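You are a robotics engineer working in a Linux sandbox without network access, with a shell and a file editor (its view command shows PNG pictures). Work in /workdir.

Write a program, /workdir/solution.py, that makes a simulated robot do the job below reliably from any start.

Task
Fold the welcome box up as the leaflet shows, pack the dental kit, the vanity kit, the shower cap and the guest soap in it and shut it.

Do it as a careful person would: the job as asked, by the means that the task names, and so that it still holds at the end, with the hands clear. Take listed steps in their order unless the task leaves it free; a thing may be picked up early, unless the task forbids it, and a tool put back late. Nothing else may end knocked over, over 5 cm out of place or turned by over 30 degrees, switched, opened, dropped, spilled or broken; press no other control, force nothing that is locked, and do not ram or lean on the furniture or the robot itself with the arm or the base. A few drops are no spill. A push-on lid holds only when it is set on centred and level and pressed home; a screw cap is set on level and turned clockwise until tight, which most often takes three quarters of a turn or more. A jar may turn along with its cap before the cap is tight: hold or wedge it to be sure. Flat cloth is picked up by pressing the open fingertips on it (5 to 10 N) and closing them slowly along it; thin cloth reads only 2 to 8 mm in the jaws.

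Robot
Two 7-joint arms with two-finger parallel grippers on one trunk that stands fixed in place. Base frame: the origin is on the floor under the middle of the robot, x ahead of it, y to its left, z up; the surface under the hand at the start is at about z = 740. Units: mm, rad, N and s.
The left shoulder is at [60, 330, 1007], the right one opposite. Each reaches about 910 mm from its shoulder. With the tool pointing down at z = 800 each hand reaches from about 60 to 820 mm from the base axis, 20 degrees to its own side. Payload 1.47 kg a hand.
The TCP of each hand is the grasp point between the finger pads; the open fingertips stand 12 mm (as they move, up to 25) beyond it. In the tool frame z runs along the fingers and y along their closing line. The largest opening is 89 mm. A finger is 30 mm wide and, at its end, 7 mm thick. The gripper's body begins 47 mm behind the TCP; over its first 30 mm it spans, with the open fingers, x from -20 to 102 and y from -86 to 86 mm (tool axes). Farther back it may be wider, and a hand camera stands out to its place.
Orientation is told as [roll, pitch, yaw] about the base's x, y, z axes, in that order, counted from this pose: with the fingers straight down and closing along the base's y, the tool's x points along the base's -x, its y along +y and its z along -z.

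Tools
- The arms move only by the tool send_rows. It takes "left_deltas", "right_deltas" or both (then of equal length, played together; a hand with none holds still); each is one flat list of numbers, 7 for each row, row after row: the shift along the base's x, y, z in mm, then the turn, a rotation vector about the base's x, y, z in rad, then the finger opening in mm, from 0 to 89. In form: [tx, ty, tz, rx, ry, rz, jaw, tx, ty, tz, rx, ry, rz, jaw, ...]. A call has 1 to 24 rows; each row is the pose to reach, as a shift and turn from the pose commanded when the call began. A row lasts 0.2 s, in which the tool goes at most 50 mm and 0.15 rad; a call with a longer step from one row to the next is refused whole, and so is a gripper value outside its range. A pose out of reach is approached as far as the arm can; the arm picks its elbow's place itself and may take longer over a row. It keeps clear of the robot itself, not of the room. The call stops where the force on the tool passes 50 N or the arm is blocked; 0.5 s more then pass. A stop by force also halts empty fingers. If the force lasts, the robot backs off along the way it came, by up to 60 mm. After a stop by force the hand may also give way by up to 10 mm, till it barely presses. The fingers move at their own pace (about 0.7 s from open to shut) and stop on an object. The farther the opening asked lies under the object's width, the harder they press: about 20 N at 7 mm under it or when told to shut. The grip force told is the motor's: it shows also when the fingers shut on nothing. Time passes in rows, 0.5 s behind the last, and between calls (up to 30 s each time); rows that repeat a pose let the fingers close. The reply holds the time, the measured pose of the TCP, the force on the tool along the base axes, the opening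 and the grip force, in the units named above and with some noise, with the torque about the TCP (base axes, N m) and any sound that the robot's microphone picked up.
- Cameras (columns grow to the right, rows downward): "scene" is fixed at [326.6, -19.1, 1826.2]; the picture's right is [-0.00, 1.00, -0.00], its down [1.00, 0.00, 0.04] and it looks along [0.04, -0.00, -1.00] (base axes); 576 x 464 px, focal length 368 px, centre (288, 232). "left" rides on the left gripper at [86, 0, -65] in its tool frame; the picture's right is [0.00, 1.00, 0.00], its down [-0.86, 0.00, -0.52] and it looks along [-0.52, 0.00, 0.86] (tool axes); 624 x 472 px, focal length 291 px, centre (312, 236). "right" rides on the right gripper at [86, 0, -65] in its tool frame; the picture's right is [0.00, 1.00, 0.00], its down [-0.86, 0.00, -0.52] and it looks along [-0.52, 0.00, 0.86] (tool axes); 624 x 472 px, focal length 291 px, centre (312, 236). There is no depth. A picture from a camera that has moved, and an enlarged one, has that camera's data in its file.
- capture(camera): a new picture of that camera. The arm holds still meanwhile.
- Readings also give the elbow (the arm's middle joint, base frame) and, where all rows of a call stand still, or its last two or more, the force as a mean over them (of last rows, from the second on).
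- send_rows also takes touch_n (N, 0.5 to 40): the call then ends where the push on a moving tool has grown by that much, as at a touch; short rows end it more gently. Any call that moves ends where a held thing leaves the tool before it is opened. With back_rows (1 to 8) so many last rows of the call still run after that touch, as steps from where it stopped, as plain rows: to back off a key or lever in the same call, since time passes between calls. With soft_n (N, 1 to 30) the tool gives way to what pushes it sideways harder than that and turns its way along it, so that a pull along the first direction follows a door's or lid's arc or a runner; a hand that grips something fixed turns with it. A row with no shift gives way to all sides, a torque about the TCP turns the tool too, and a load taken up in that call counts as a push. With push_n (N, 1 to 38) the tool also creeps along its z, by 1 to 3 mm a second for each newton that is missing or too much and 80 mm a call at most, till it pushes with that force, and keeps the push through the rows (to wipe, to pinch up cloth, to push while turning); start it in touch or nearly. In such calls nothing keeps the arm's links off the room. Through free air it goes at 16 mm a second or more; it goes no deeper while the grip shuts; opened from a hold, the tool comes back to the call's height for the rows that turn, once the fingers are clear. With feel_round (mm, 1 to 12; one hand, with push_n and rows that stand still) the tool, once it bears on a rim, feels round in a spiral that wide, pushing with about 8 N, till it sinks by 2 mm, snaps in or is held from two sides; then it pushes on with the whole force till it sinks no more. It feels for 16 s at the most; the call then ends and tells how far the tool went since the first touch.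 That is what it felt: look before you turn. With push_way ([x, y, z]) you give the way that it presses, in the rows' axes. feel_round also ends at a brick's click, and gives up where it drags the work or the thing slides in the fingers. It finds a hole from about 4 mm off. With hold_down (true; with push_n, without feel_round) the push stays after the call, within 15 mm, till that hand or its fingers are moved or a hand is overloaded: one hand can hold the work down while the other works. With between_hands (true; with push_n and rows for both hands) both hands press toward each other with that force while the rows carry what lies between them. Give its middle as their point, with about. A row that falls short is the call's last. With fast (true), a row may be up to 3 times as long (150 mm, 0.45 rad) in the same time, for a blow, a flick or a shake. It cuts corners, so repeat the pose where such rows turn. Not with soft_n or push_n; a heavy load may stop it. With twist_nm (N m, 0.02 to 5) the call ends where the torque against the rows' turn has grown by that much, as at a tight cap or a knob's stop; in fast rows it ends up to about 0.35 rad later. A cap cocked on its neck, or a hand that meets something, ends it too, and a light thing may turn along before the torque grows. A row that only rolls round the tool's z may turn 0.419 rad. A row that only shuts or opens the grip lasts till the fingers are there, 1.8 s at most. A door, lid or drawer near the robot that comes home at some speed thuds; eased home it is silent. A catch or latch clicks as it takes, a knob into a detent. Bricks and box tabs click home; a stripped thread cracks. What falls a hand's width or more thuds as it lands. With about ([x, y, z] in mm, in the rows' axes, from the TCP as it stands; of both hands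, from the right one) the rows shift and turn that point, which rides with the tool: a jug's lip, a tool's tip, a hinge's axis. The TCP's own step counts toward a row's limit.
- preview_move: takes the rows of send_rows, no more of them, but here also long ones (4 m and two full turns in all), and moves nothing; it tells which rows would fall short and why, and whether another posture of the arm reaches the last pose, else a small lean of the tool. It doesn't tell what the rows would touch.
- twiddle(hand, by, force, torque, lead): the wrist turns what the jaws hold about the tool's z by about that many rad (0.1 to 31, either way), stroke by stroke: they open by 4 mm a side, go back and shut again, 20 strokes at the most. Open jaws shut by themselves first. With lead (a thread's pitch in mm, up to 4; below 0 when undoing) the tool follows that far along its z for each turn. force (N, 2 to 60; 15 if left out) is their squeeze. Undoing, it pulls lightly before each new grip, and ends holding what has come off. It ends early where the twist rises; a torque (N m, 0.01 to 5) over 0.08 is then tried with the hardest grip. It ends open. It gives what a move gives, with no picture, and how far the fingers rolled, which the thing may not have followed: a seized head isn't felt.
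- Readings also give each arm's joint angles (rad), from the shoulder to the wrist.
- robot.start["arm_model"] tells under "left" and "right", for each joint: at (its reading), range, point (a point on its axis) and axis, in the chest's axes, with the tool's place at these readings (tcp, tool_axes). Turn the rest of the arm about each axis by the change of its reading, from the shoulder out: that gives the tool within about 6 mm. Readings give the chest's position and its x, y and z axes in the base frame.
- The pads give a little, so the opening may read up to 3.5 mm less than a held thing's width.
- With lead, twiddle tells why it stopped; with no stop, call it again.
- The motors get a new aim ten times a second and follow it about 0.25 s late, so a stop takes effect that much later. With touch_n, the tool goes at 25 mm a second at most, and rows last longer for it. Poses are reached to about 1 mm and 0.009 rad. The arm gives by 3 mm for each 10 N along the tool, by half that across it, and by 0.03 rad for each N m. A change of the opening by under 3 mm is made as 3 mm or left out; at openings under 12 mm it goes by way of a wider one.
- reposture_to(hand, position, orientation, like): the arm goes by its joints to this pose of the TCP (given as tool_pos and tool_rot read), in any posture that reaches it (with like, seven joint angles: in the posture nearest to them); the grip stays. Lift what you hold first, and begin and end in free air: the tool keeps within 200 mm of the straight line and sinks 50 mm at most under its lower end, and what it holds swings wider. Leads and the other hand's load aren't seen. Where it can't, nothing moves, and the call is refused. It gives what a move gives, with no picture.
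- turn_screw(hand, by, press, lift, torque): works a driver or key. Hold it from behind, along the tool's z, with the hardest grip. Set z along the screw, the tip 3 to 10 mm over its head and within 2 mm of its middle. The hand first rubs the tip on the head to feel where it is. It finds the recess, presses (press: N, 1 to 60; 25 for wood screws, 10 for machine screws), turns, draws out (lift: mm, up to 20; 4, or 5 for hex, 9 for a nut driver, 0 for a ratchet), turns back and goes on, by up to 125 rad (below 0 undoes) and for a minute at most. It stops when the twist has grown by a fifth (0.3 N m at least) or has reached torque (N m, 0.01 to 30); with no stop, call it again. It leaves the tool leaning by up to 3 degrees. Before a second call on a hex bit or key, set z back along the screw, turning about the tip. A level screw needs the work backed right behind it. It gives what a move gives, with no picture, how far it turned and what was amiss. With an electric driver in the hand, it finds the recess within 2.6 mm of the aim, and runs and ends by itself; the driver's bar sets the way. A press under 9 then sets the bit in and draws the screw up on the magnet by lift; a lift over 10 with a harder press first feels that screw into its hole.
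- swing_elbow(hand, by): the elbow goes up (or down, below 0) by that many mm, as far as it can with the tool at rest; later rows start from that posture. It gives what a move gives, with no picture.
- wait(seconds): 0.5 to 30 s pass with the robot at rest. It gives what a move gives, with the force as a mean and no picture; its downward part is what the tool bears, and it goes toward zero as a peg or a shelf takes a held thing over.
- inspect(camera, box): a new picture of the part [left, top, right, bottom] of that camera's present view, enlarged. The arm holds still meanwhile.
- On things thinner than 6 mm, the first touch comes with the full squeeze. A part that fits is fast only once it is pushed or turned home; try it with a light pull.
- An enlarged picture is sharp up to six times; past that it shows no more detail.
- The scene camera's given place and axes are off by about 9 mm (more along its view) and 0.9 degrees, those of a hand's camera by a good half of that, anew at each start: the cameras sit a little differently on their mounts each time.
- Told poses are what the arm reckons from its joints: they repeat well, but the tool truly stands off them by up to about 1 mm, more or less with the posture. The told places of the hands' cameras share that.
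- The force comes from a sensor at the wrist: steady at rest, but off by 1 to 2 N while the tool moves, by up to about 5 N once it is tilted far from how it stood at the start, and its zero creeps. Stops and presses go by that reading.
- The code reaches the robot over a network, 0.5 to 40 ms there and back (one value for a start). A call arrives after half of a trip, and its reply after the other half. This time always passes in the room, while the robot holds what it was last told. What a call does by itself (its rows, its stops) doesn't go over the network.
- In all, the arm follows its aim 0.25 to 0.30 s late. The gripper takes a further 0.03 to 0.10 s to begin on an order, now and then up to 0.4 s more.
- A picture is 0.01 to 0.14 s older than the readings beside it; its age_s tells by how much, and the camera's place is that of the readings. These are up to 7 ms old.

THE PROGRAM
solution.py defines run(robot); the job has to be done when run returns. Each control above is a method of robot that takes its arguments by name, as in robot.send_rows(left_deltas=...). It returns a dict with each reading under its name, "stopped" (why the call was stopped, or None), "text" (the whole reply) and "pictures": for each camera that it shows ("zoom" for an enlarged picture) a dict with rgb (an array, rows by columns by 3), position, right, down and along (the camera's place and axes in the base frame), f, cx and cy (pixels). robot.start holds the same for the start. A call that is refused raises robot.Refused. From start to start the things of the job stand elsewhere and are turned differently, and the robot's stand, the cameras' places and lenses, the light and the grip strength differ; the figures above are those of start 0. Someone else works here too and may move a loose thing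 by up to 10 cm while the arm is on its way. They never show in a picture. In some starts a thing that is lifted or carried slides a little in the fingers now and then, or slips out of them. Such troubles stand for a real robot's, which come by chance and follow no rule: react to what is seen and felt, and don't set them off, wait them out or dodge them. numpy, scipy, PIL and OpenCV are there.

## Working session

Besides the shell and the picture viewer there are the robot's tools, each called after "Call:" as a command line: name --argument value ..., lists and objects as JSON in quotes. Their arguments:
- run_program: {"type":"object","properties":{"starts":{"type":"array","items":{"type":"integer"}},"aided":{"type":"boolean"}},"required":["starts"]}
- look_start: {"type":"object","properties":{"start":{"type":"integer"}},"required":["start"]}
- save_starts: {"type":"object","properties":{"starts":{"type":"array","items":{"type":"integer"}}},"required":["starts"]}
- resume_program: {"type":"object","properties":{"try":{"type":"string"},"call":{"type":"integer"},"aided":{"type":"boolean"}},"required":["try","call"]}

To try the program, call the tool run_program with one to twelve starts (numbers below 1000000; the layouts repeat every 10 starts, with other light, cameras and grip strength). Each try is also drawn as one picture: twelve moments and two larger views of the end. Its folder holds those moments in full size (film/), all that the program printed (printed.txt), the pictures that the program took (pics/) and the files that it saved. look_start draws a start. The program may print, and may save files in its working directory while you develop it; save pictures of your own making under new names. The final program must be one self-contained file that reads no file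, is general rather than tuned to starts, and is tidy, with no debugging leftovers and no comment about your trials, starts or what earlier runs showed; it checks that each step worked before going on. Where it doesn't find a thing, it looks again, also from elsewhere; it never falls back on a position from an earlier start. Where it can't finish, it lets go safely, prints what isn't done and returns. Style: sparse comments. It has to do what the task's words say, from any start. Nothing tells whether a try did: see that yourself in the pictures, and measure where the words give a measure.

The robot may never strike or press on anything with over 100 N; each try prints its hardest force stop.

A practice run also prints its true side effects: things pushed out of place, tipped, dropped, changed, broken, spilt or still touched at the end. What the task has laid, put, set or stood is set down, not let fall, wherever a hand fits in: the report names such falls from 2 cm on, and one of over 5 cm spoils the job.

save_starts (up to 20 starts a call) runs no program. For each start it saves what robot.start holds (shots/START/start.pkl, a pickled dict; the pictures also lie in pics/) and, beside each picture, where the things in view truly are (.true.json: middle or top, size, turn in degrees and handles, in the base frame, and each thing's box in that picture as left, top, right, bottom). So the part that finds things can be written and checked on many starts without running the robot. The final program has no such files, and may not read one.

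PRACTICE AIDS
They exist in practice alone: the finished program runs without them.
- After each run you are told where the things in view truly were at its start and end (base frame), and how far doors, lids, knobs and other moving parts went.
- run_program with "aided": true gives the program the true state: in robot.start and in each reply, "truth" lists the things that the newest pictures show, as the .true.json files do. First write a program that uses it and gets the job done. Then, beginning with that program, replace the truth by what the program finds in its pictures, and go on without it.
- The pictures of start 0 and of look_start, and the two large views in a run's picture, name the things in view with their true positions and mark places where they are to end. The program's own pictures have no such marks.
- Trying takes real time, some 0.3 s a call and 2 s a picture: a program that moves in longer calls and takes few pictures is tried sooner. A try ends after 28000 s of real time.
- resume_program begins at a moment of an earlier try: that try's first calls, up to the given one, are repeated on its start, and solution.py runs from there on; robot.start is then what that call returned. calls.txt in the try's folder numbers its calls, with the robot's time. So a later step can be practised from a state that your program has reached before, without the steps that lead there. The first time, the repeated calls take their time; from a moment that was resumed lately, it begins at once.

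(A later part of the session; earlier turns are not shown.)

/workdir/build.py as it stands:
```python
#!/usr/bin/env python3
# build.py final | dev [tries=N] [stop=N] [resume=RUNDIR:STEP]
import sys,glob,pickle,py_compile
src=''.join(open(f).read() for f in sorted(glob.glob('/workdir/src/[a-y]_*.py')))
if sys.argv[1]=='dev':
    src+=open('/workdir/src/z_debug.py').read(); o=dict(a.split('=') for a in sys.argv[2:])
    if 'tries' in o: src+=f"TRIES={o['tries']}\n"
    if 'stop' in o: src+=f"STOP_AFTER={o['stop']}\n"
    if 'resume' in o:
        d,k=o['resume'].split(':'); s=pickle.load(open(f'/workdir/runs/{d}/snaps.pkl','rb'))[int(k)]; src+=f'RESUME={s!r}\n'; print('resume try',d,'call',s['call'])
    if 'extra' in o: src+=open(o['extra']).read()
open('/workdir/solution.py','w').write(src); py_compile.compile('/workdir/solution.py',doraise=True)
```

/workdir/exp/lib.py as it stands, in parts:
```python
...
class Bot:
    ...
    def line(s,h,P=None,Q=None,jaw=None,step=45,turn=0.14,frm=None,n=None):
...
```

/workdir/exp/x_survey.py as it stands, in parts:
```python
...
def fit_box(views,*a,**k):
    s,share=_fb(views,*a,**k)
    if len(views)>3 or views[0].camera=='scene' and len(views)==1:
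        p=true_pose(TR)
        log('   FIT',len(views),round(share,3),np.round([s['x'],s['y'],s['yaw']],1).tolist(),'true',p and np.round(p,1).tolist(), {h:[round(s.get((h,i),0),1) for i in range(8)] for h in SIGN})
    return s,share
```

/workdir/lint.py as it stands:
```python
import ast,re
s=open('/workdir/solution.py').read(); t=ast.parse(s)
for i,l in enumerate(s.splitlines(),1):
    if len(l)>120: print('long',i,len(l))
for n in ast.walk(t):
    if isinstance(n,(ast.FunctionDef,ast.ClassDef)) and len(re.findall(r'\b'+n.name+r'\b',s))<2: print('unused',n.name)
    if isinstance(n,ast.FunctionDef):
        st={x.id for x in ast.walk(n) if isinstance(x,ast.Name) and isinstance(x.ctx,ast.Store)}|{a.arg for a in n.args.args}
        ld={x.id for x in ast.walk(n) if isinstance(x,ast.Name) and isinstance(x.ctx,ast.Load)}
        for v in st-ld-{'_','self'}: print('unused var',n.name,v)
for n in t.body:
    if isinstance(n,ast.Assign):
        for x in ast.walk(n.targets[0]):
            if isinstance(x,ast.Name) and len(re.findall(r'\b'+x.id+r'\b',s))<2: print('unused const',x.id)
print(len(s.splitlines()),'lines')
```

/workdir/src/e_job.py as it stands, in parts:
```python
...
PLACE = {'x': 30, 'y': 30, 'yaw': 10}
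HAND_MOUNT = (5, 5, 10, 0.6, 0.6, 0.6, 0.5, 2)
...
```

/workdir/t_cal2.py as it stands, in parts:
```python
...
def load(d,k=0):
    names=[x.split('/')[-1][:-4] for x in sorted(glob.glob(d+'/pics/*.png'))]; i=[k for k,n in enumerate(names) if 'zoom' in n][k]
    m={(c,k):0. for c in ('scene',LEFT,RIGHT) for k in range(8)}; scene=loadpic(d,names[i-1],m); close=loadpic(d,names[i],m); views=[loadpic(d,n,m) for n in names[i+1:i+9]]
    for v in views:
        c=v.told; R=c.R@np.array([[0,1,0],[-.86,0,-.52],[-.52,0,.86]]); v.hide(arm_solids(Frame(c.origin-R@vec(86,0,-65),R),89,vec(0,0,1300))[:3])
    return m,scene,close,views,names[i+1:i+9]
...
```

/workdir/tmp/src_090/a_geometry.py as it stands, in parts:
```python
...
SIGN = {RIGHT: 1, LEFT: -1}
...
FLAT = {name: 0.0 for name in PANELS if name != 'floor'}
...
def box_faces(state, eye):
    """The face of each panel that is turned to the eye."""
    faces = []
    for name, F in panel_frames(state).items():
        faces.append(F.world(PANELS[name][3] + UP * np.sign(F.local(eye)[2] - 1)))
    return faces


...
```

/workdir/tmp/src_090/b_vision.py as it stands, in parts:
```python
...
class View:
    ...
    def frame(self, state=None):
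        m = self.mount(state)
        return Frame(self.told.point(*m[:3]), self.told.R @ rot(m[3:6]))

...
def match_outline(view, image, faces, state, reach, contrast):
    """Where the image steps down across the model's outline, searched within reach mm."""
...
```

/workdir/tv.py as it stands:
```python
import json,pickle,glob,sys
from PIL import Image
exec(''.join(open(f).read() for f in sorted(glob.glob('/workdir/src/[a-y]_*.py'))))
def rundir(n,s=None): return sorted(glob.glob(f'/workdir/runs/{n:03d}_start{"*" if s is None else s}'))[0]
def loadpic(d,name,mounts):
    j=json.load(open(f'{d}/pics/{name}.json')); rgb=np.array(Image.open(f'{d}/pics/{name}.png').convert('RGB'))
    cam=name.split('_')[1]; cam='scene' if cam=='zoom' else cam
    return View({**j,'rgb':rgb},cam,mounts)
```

Call:
run_program --starts '[131,133,115]' --aided true

```text
start 131: the program ran to its end; ended at 55 s after 36 calls; force stops 0; side effects: none; picture: runs/095_start131/film.png
truly, at the start (base frame, mm): welcome box middle [532.0, -37.0, 741.0], turned -99.0 degrees; dental kit middle [653.0, -294.0, 749.0], turned -50.0 degrees; welcome box inside top [533.0, -37.0, 742.0], turned -99.0 degrees; vanity kit middle [532.0, -319.0, 749.0], turned 63.0 degrees; shower cap middle [671.0, 207.0, 749.0], turned -153.0 degrees; guest soap middle [515.0, 182.0, 749.0], turned 1.0 degrees; welcome box left front ear middle [455.0, 98.0, 741.0], turned to -0.0 degrees (shut 90.0, open 0.0); welcome box right back ear middle [608.0, -171.0, 741.0], turned to 0.0 degrees (shut 90.0, open 0.0); welcome box left side middle [551.0, 84.0, 741.0], turned to 0.0 degrees (shut 90.0, open 0.0); welcome box right side middle [514.0, -157.0, 741.0], turned to 0.0 degrees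 (shut 90.0, open 0.0); welcome box right lid wing middle [704.0, -177.0, 741.0], turned to 0.0 degrees (shut 90.0, open 0.0); welcome box wall top middle [410.0, -18.0, 741.0], turned to -0.0 degrees (shut 90.0, open 0.0); welcome box front wall middle [438.0, -22.0, 741.0], turned to -0.0 degrees (shut 90.0, open 0.0); welcome box inner wall middle [382.0, -14.0, 741.0], turned to -0.0 degrees (shut 90.0, open 0.0); welcome box right front ear middle [418.0, -142.0, 741.0], turned to -0.0 degrees (shut 90.0, open 0.0); welcome box left back ear middle [645.0, 69.0, 741.0], turned to 0.0 degrees (shut 90.0, open 0.0)
truly, at the end (base frame, mm): welcome box middle [532.0, -37.0, 741.0], turned -99.0 degrees; dental kit middle [653.0, -294.0, 749.0], turned -50.0 degrees; welcome box inside top [533.0, -37.0, 742.0], turned -99.0 degrees; vanity kit middle [532.0, -319.0, 749.0], turned 63.0 degrees; shower cap middle [671.0, 207.0, 749.0], turned -153.0 degrees; guest soap middle [515.0, 182.0, 749.0], turned 1.0 degrees; welcome box right back ear middle [608.0, -171.0, 741.0], turned to 0.0 degrees (shut 90.0, open 0.0); welcome box right side middle [514.0, -157.0, 741.0], turned to 0.0 degrees (shut 90.0, open 0.0); welcome box right lid wing middle [704.0, -177.0, 741.0], turned to 0.0 degrees (shut 90.0, open 0.0); welcome box left side middle [551.0, 84.0, 741.0], turned to 0.0 degrees (shut 90.0, open 0.0); welcome box right front ear middle [418.0, -142.0, 741.0], turned to -0.0 degrees (shut 90.0, open 0.0); welcome box left front ear middle [455.0, 98.0, 741.0], turned to -0.0 degrees (shut 90.0, open 0.0); welcome box left back ear middle [645.0, 69.0, 741.0], turned to 0.0 degrees (shut 90.0, open 0.0); welcome box back wall middle [627.0, -51.0, 741.0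], turned to -0.0 degrees (shut 90.0, open 0.0); welcome box lid middle [718.0, -65.0, 741.0], turned to 0.0 degrees (shut 90.0, open 0.0); welcome box front wall middle [438.0, -22.0, 741.0], turned to -0.0 degrees (shut 90.0, open 0.0)
truly, parts that move: welcome box left front ear turns from 90 (shut) to 0 (open) degrees: -0 at the start, -0 to -0 on the way, -0 at the end; welcome box right back ear turns from 90 (shut) to 0 (open) degrees: 0 at the start, 0 to 0 on the way, 0 at the end; welcome box left side turns from 90 (shut) to 0 (open) degrees: 0 at the start, 0 to 0 on the way, 0 at the end; welcome box right side turns from 90 (shut) to 0 (open) degrees: 0 at the start, 0 to 0 on the way, 0 at the end; welcome box right lid wing turns from 90 (shut) to 0 (open) degrees: 0 at the start, 0 to 0 on the way, 0 at the end; welcome box wall top turns from 90 (shut) to 0 (open) degrees: -0 at the start, -0 to -0 on the way, -0 at the end; welcome box front wall turns from 90 (shut) to 0 (open) degrees: -0 at the start, -0 to -0 on the way, -0 at the end; welcome box inner wall turns from 90 (shut) to 0 (open) degrees: -0 at the start, -0 to -0 on the way, -0 at the end
end {'fro': 0, 'top': 0, 'inn': 0, 'bac': 0, 'lid': 0, 'fla': 0, 'RS': 0, 'RW': 0, 'RFE': 0, 'RBE': 0, 'LS': 0, 'LW': 0, 'LFE': 0, 'LBE': 0}

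start 133: the program ran to its end; ended at 56 s after 37 calls; force stops 0; side effects: none; picture: runs/095_start133/film.png
truly, at the start (base frame, mm): welcome box middle [527.0, -48.0, 741.0], turned -83.0 degrees; dental kit middle [467.0, -350.0, 749.0], turned -90.0 degrees; welcome box inside top [528.0, -48.0, 742.0], turned -83.0 degrees; vanity kit middle [619.0, -374.0, 749.0], turned -93.0 degrees; shower cap middle [488.0, 225.0, 749.0], turned 31.0 degrees; guest soap middle [665.0, 168.0, 749.0], turned -113.0 degrees; welcome box left front ear middle [417.0, 62.0, 741.0], turned to -0.0 degrees (shut 90.0, open 0.0); welcome box left side middle [513.0, 73.0, 741.0], turned to 0.0 degrees (shut 90.0, open 0.0); welcome box right front ear middle [445.0, -180.0, 741.0], turned to -0.0 degrees (shut 90.0, open 0.0); welcome box right side middle [541.0, -169.0, 741.0], turned to 0.0 degrees (shut 90.0, open 0.0); welcome box left back ear middle [607.0, 84.0, 741.0], turned to 0.0 degrees (shut 90.0, open 0.0); welcome box front wall middle [432.0, -59.0, 741.0], turned to -0.0 degrees (shut 90.0, open 0.0); welcome box wall top middle [404.0, -62.0, 741.0], turned to -0.0 degrees (shut 90.0, open 0.0); welcome box inner wall middle [376.0, -66.0, 741.0], turned to -0.0 degrees (shut 90.0, open 0.0); welcome box right back ear middle [636.0, -158.0, 741.0], turned to 0.0 degrees (shut 90.0, open 0.0); welcome box back wall middle [622.0, -37.0, 741.0], turned to -0.0 degrees (shut 90.0, open 0.0)
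truly, at the end (base frame, mm): welcome box middle [527.0, -48.0, 741.0], turned -83.0 degrees; dental kit middle [467.0, -350.0, 749.0], turned -90.0 degrees; welcome box inside top [528.0, -48.0, 742.0], turned -83.0 degrees; vanity kit middle [619.0, -374.0, 749.0], turned -93.0 degrees; shower cap middle [488.0, 225.0, 749.0], turned 31.0 degrees; guest soap middle [665.0, 168.0, 749.0], turned -113.0 degrees; welcome box right side middle [541.0, -169.0, 741.0], turned to 0.0 degrees (shut 90.0, open 0.0); welcome box right back ear middle [636.0, -158.0, 741.0], turned to 0.0 degrees (shut 90.0, open 0.0); welcome box right front ear middle [445.0, -180.0, 741.0], turned to -0.0 degrees (shut 90.0, open 0.0); welcome box left back ear middle [607.0, 84.0, 741.0], turned to 0.0 degrees (shut 90.0, open 0.0); welcome box left side middle [513.0, 73.0, 741.0], turned to 0.0 degrees (shut 90.0, open 0.0); welcome box right lid wing middle [730.0, -138.0, 741.0], turned to 0.0 degrees (shut 90.0, open 0.0); welcome box left lid wing middle [704.0, 86.0, 741.0], turned to 0.0 degrees (shut 90.0, open 0.0); welcome box back wall middle [622.0, -37.0, 741.0], turned to -0.0 degrees (shut 90.0, open 0.0); welcome box front wall middle [432.0, -59.0, 741.0], turned to -0.0 degrees (shut 90.0, open 0.0); welcome box left front ear middle [417.0, 62.0, 741.0], turned to -0.0 degrees (shut 90.0, open 0.0)
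truly, parts that move: welcome box left front ear turns from 90 (shut) to 0 (open) degrees: -0 at the start, -0 to -0 on the way, -0 at the end; welcome box left side turns from 90 (shut) to 0 (open) degrees: 0 at the start, 0 to 0 on the way, 0 at the end; welcome box right front ear turns from 90 (shut) to 0 (open) degrees: -0 at the start, -0 to -0 on the way, -0 at the end; welcome box right side turns from 90 (shut) to 0 (open) degrees: 0 at the start, 0 to 0 on the way, 0 at the end; welcome box left back ear turns from 90 (shut) to 0 (open) degrees: 0 at the start, 0 to 0 on the way, 0 at the end; welcome box front wall turns from 90 (shut) to 0 (open) degrees: -0 at the start, -0 to -0 on the way, -0 at the end; welcome box wall top turns from 90 (shut) to 0 (open) degrees: -0 at the start, -0 to -0 on the way, -0 at the end; welcome box inner wall turns from 90 (shut) to 0 (open) degrees: -0 at the start, -0 to -0 on the way, -0 at the end
end {'fro': 0, 'top': 0, 'inn': 0, 'bac': 0, 'lid': 0, 'fla': 0, 'RS': 0, 'RW': 0, 'RFE': 0, 'RBE': 0, 'LS': 0, 'LW': 0, 'LFE': 0, 'LBE': 0}

start 115: the program ran to its end; ended at 61 s after 37 calls; force stops 0; side effects: none; picture: runs/095_start115/film.png
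truly, at the start (base frame, mm): welcome box middle [653.0, 84.0, 741.0], turned 71.0 degrees; dental kit middle [479.0, -176.0, 749.0], turned -160.0 degrees; welcome box inside top [652.0, 84.0, 742.0], turned 71.0 degrees; vanity kit middle [625.0, -197.0, 749.0], turned -35.0 degrees; shower cap middle [620.0, 325.0, 749.0], turned 107.0 degrees; guest soap middle [487.0, 339.0, 749.0], turned -20.0 degrees; welcome box left lid wing middle [436.0, 39.0, 741.0], turned to 0.0 degrees (shut 90.0, open 0.0); welcome box left back ear middle [524.0, -1.0, 741.0], turned to 0.0 degrees (shut 90.0, open 0.0); welcome box left side middle [614.0, -32.0, 741.0], turned to 0.0 degrees (shut 90.0, open 0.0); welcome box lid middle [475.0, 144.0, 741.0], turned to 0.0 degrees (shut 90.0, open 0.0); welcome box lid flap middle [392.0, 172.0, 741.0], turned to 0.0 degrees (shut 90.0, open 0.0); welcome box back wall middle [563.0, 115.0, 741.0], turned to -0.0 degrees (shut 90.0, open 0.0)
truly, at the end (base frame, mm): welcome box middle [653.0, 84.0, 741.0], turned 71.0 degrees; dental kit middle [479.0, -176.0, 749.0], turned -160.0 degrees; welcome box inside top [652.0, 84.0, 742.0], turned 71.0 degrees; vanity kit middle [625.0, -197.0, 749.0], turned -35.0 degrees; shower cap middle [620.0, 325.0, 749.0], turned 107.0 degrees; guest soap middle [487.0, 339.0, 749.0], turned -20.0 degrees; welcome box right back ear middle [602.0, 230.0, 741.0], turned to 0.0 degrees (shut 90.0, open 0.0); welcome box right lid wing middle [508.0, 252.0, 741.0], turned to 0.0 degrees (shut 90.0, open 0.0); welcome box lid middle [475.0, 144.0, 741.0], turned to 0.0 degrees (shut 90.0, open 0.0); welcome box back wall middle [563.0, 115.0, 741.0], turned to -0.0 degrees (shut 90.0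, open 0.0); welcome box right side middle [692.0, 200.0, 741.0], turned to 0.0 degrees (shut 90.0, open 0.0); welcome box lid flap middle [392.0, 172.0, 741.0], turned to 0.0 degrees (shut 90.0, open 0.0); welcome box left side middle [614.0, -32.0, 741.0], turned to 0.0 degrees (shut 90.0, open 0.0); welcome box right front ear middle [784.0, 169.0, 741.0], turned to -0.0 degrees (shut 90.0, open 0.0); welcome box left front ear middle [706.0, -62.0, 741.0], turned to -0.0 degrees (shut 90.0, open 0.0); welcome box left lid wing middle [436.0, 39.0, 741.0], turned to 0.0 degrees (shut 90.0, open 0.0)
truly, parts that move: welcome box left lid wing turns from 90 (shut) to 0 (open) degrees: 0 at the start, 0 to 0 on the way, 0 at the end; welcome box left back ear turns from 90 (shut) to 0 (open) degrees: 0 at the start, 0 to 0 on the way, 0 at the end; welcome box left side turns from 90 (shut) to 0 (open) degrees: 0 at the start, 0 to 0 on the way, 0 at the end; welcome box lid turns from 90 (shut) to 0 (open) degrees: 0 at the start, 0 to 0 on the way, 0 at the end; welcome box lid flap turns from 90 (shut) to 0 (open) degrees: 0 at the start, 0 to 0 on the way, 0 at the end; welcome box back wall turns from 90 (shut) to 0 (open) degrees: -0 at the start, -0 to -0 on the way, -0 at the end; welcome box right back ear turns from 90 (shut) to 0 (open) degrees: 0 at the start, 0 to 0 on the way, 0 at the end; welcome box right lid wing turns from 90 (shut) to 0 (open) degrees: 0 at the start, 0 to 0 on the way, 0 at the end
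end {'fro': 0, 'top': 0, 'inn': 0, 'bac': 0, 'lid': 0, 'fla': 0, 'RS': 0, 'RW': 0, 'RFE': 0, 'RBE': 0, 'LS': 0, 'LW': 0, 'LFE': 0, 'LBE': 0}
```

```bash
cd /workdir && cp tmp/solution_090.py solution.py; for s in 131 133 115; do echo == $s; grep 'FIT 8\|NOTE\|STOP\|repo' runs/095_start$s/log.txt | sed 's/np.float64//g' | cut -c1-260; head -3 runs/095_start$s/joints.txt; done
```

```text
== 131
18 25.6 repo unwind/swing_to
33 50.9 repo unwind/swing_to
   FIT 8 0.306 [531.6, -37.1, 261.0] true [532.2, -36.8, -98.7] {'right': [0, 0, 0, 0, 0, 0, 0, 0], 'left': [0, 0, 0, 0, 0, 0, 0, 0]}
   FIT 8 0.904 [532.9, -36.6, 261.2] true [532.2, -36.8, -98.7] {'right': [(-0.0), (2.3), (-10.0), (0.1), (0.3), (0.2), (-0.2), (-0.2)], 'left': [(6.2), (-0.3), (5.8), (-0.1), (-0.2), (-0.2), (-0.0), (-0.4)]}
1 ['survey'] r[1.0, -0.9, -1.0, 2.1, -0.7, 1.6, -2.4] l[0.5, -0.5, -0.7, 2.2, -0.3, 1.4, -2.8]
4 ['look_from'] r[2.5, -0.6, -1.8, 1.7, -0.6, 1.3, -2.3]
7 ['look_from'] r[2.7, -0.3, -2.2, 1.8, -0.2, 1.2, 0.4]
== 133
1 2.2 repo swing_back/swing_to
34 52.4 repo unwind/swing_to
   FIT 8 0.342 [525.9, -48.9, 276.4] true [527.0, -48.0, -83.4] {'right': [0, 0, 0, 0, 0, 0, 0, 0], 'left': [0, 0, 0, 0, 0, 0, 0, 0]}
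   FIT 8 0.966 [527.6, -48.4, 276.7] true [527.0, -48.0, -83.4] {'right': [(4.5), (-0.6), (-13.2), (0.2), (0.0), (0.2), (-0.1), (-0.1)], 'left': [(0.3), (-0.3), (-1.0), (0.3), (0.1), (0.0), (0.0), (-0.0)]}
1 ['swing_to'] r[-0.3, 0.1, 0.3, 1.9, 0.4, 1.1, 1.4]
2 ['survey'] r[-0.3, -0.2, 0.0, 2.1, 0.1, 1.3, -1.7] l[0.5, -0.5, -0.7, 2.2, -0.3, 1.4, -2.8]
3 ['survey'] r[-0.2, -0.4, -0.2, 2.2, -0.1, 1.3, -3.0]
== 115
1 2.6 repo swing_back/swing_to
20 35.4 repo unwind/swing_to
   FIT 8 0.325 [661.7, 87.8, 71.2] true [653.0, 84.0, 71.3] {'right': [0, 0, 0, 0, 0, 0, 0, 0], 'left': [0, 0, 0, 0, 0, 0, 0, 0]}
   FIT 8 0.996 [654.0, 84.6, 71.4] true [653.0, 84.0, 71.3] {'right': [(6.6), (-0.4), (9.8), (-0.1), (0.1), (-0.2), (0.1), (-0.1)], 'left': [(3.1), (5.0), (1.7), (-0.4), (0.0), (-0.1), (-0.1), (0.4)]}
1 ['swing_to'] l[-0.3, 0.1, 0.3, 1.9, 0.4, 1.1, 1.4]
2 ['survey'] r[0.4, -0.5, -0.7, 2.2, -0.3, 1.4, -2.8] l[-0.3, -0.3, -0.0, 2.1, 0.1, 1.3, -1.7]
3 ['survey'] l[-0.2, -0.4, -0.2, 2.2, -0.1, 1.3, -3.1]
```

```bash
cd /workdir && cat > /tmp/t.py <<'EOF'
from t_cal2 import *
ims=[]
for d in ('runs/090_start131','runs/095_start131'):
    m,scene,close,views,names=load(d)
    box={**FLAT,'x':532.,'y':-37.,'yaw':261.2}; free={**PLACE,**{(h,i):s for h in SIGN for i,s in enumerate(HAND_MOUNT)}}
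    st,sh=fit_box(views,{**box,**m},free,reaches=(20,14,8,5,3,2.5)); print(d,sh)
    for v,n in zip(views,names):
        W,uv,normal,scale,shift,found=match_outline(v,v.teal,box_faces(st,v.frame(st).origin),st,6,12)
        s2,sh2=fit_box([v],st,{(v.camera,i):3 for i in range(3,6)},reaches=(8,5,3,2.5))
        print(n,len(found),'found',round(found.mean(),2),'ok',round((found&(abs(shift)<1.5)).mean(),2),'rms',round(np.sqrt((shift[found]**2).mean()),2),'with own turn',round(sh2,2),[round(float(s2[v.camera,i]-st[v.camera,i]),2) for i in range(3,6)])
        if n in names[4:6]:
            im=v.rgb.astype(np.uint8).copy()
            for p,nn,s,sc,f in zip(uv,normal,shift,scale,found): cv2.line(im,tuple(np.int32(p)),tuple(np.int32(p+8*s*nn*f)),(255,255,0) if f else (255,0,0),1)
            ims.append(im)
Image.fromarray(np.vstack([np.hstack(ims[:2]),np.hstack(ims[2:])])).save('tmp/m.png')
EOF
PYTHONPATH=. python3 /tmp/t.py; cat runs/090_start131/pics/019_left.json
```

```text
{"position": [457.7, 39.3, 1034.8], "right": [-0.003, 1.0, -0.0004], "down": [0.8556, 0.0027, 0.5175], "along": [0.5175, 0.0013, -0.8557], "f": 290.7, "cx": 312.0, "cy": 236.0, "age_s": 0.117}Traceback (most recent call last):
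  File "/tmp/t.py", line 1, in <module>
    from t_cal2 import *
  File "/workdir/t_cal2.py", line 1, in <module>
    from tv import *
  File "/workdir/tv.py", line 3, in <module>
    exec(''.join(open(f).read() for f in sorted(glob.glob('/workdir/src/[a-y]_*.py'))))
    ~~~~^^^^^^^^^^^^^^^^^^^^^^^^^^^^^^^^^^^^^^^^^^^^^^^^^^^^^^^^^^^^^^^^^^^^^^^^^^^^^^^
  File "<string>", line 8, in <module>
ModuleNotFoundError: No module named 'cv2'
```

View /workdir/tmp/m.png

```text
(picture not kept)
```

```bash
cd /workdir && cp /tmp/t.py t_cal3.py && python3 t_cal3.py
```

```text
runs/090_start131 0.793662490788504
005_right 216 found 1.0 ok 0.85 rms 0.89 with own turn 1.0 [0.15, 0.06, -0.1]
009_right 181 found 1.0 ok 1.0 rms 0.44 with own turn 1.0 [0.01, 0.01, 0.02]
011_right 92 found 1.0 ok 1.0 rms 0.34 with own turn 1.0 [-0.01, -0.07, 0.05]
014_right 220 found 1.0 ok 0.99 rms 0.52 with own turn 1.0 [-0.05, 0.01, 0.01]
019_left 192 found 0.99 ok 0.34 rms 2.99 with own turn 0.83 [0.6, -0.24, 0.16]
023_left 161 found 0.99 ok 0.47 rms 2.45 with own turn 0.63 [0.17, 0.33, -0.57]
025_left 78 found 0.97 ok 0.95 rms 0.6 with own turn 0.95 [0.17, -0.08, 0.2]
028_left 207 found 0.98 ok 0.85 rms 1.28 with own turn 0.83 [-0.02, -0.01, -0.1]
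runs/095_start131 0.9092250922509225
006_right 216 found 1.0 ok 1.0 rms 0.58 with own turn 1.0 [0.1, 0.06, -0.01]
011_right 185 found 1.0 ok 0.99 rms 0.48 with own turn 0.99 [0.04, -0.02, -0.01]
014_right 92 found 1.0 ok 1.0 rms 0.31 with own turn 1.0 [-0.02, -0.04, 0.03]
018_right 221 found 1.0 ok 0.85 rms 0.84 with own turn 0.87 [-0.03, 0.02, -0.02]
024_left 191 found 1.0 ok 0.69 rms 1.49 with own turn 0.99 [0.31, -0.09, 0.12]
029_left 162 found 1.0 ok 0.94 rms 0.63 with own turn 1.0 [0.09, 0.06, 0.01]
033_left 74 found 1.0 ok 1.0 rms 0.3 with own turn 1.0 [0.07, 0.0, 0.08]
037_left 208 found 1.0 ok 0.92 rms 0.71 with own turn 0.91 [-0.02, -0.02, 0.03]
```

View /workdir/tmp/m.png

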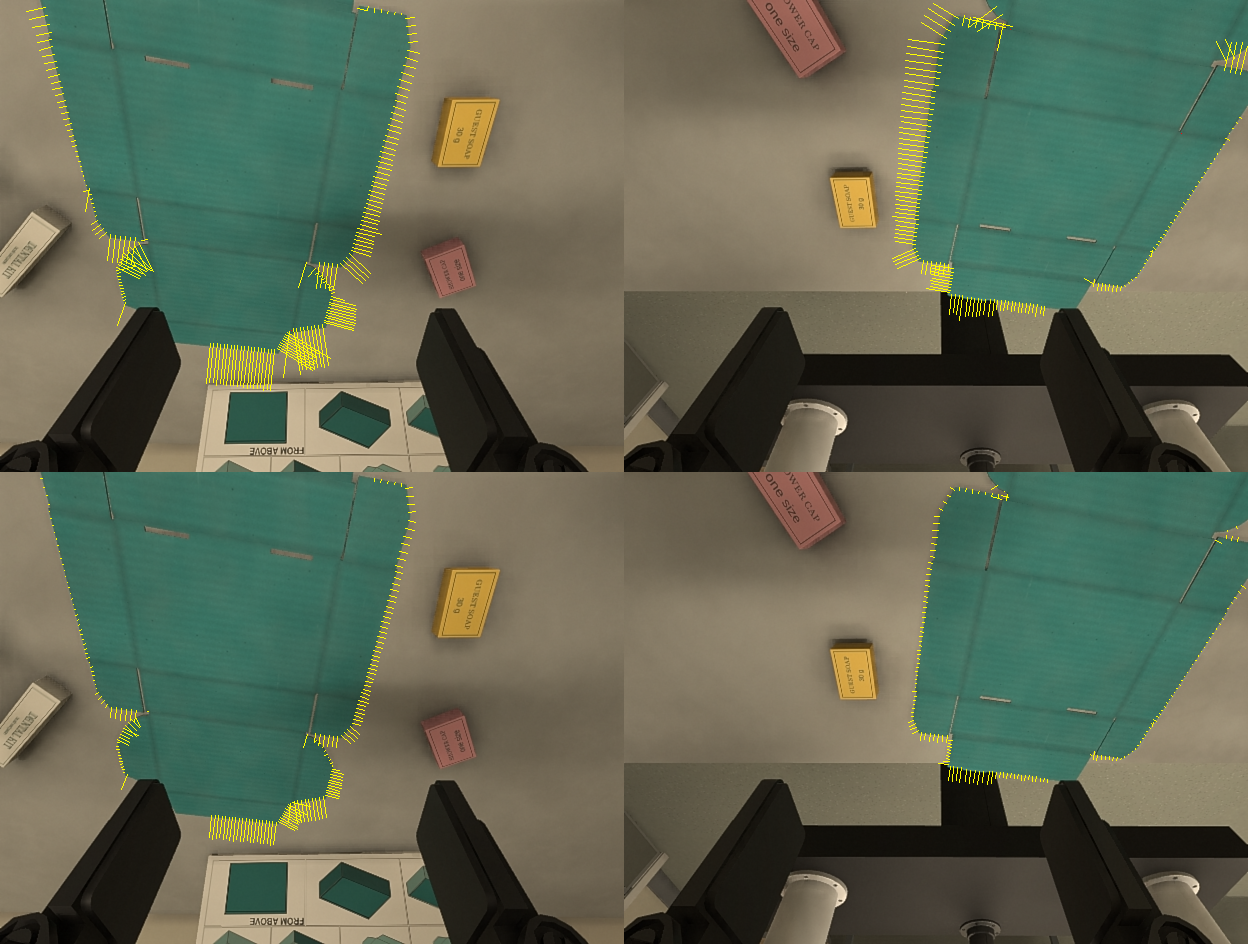

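```bash
cd /workdir && cat > t_cal3.py <<'EOF'
from t_cal2 import *
m,scene,close,views,names=load('runs/095_start131')
box={**FLAT,'x':532.,'y':-37.,'yaw':261.2}; free={**PLACE,**{(h,i):s for h in SIGN for i,s in enumerate(HAND_MOUNT)}}
st,sh=fit_box(views,{**box,**m},free,reaches=(20,14,8,5,3,2.5))
for d,k in (('runs/090_start131',0),('runs/090_start131',1),('runs/091_start131',0),('runs/095_start131',0)):
    m,scene,close,views,names=load(d,k); out=[]
    for v in views:
        s,sh=fit_box([v],st,PLACE); out.append('(%.1f %.1f %.1f)'%tuple(s[k]-st[k] for k in PLACE))
    print(d[5:8],k,*out)
EOF
python3 t_cal3.py
```

```text
090 0 (2.8 -1.1 -0.2) (-0.4 -0.2 -0.1) (-0.3 -0.8 -0.0) (0.9 -0.6 0.0) (4.5 0.9 0.3) (0.0 2.6 0.4) (0.1 0.4 0.1) (-0.0 0.1 0.1)
090 1 (1.0 -0.4 -0.1) (-0.3 -0.2 -0.0) (-1.1 -0.5 -0.0) (0.7 -0.7 -0.1) (2.1 0.4 0.2) (-0.0 -0.2 0.2) (-0.4 0.2 0.1) (-0.2 0.6 0.0)
091 0 (1.6 -0.8 -0.1) (-0.3 0.0 -0.0) (-0.1 -1.1 -0.1) (-0.0 -0.2 0.0) (1.6 0.1 0.1) (-0.0 0.6 0.1) (0.2 0.3 0.1) (-0.1 -0.0 0.1)
095 0 (1.2 -0.4 -0.0) (-0.3 -0.1 -0.0) (-0.0 -0.2 0.1) (0.2 -0.2 -0.0) (2.1 0.4 0.1) (-0.6 0.4 0.0) (-0.0 0.4 0.1) (0.2 0.3 0.1)
```

```bash
cd /workdir && ./build.py final && python3 lint.py; diff tmp/solution_090.py solution.py; cp solution.py tmp/solution_096.py; rm -rf tmp/src_096; cp -r src tmp/src_096
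```

```text
unused run
1661 lines
662a663,667
>     def is_wound_up(self, hand):
>         """Whether the wrist stands a full turn from where its roll would put it."""
>         roll = split_turn(hand, self.pose(hand)[1])[1]
>         return abs(np.degrees(self.reply[f'{hand}_joint angles'][6]) - roll) > 180
> 
954a960
>         self.arms.wait(0.5)
959a966,967
>         for hand in filter(arms.is_wound_up, SIGN):
>             self.swing_back(hand)
1209c1217
<         arms.travel({hand: moved(pose, 8 * UP)})
---
>         arms.travel({hand: moved(pose, 11 * UP)})
1211c1219
<         require(touched and abs(arms.pose(hand)[0][2] - pose[0][2]) < 5, "the box's floor was not felt")
---
>         require(touched and -5 < arms.pose(hand)[0][2] - pose[0][2] < 8, "the box's floor was not felt")
1290c1298,1299
<         self.slide_to(holder, front_station(self.edge))
---
>         if not is_near(self.B, front_station(self.edge), 18, 10):
>             self.slide_to(holder, front_station(self.edge))
1300c1309
<         self.stand_back(self.holder)
---
>         self.stand_back(self.holder or holder)
```

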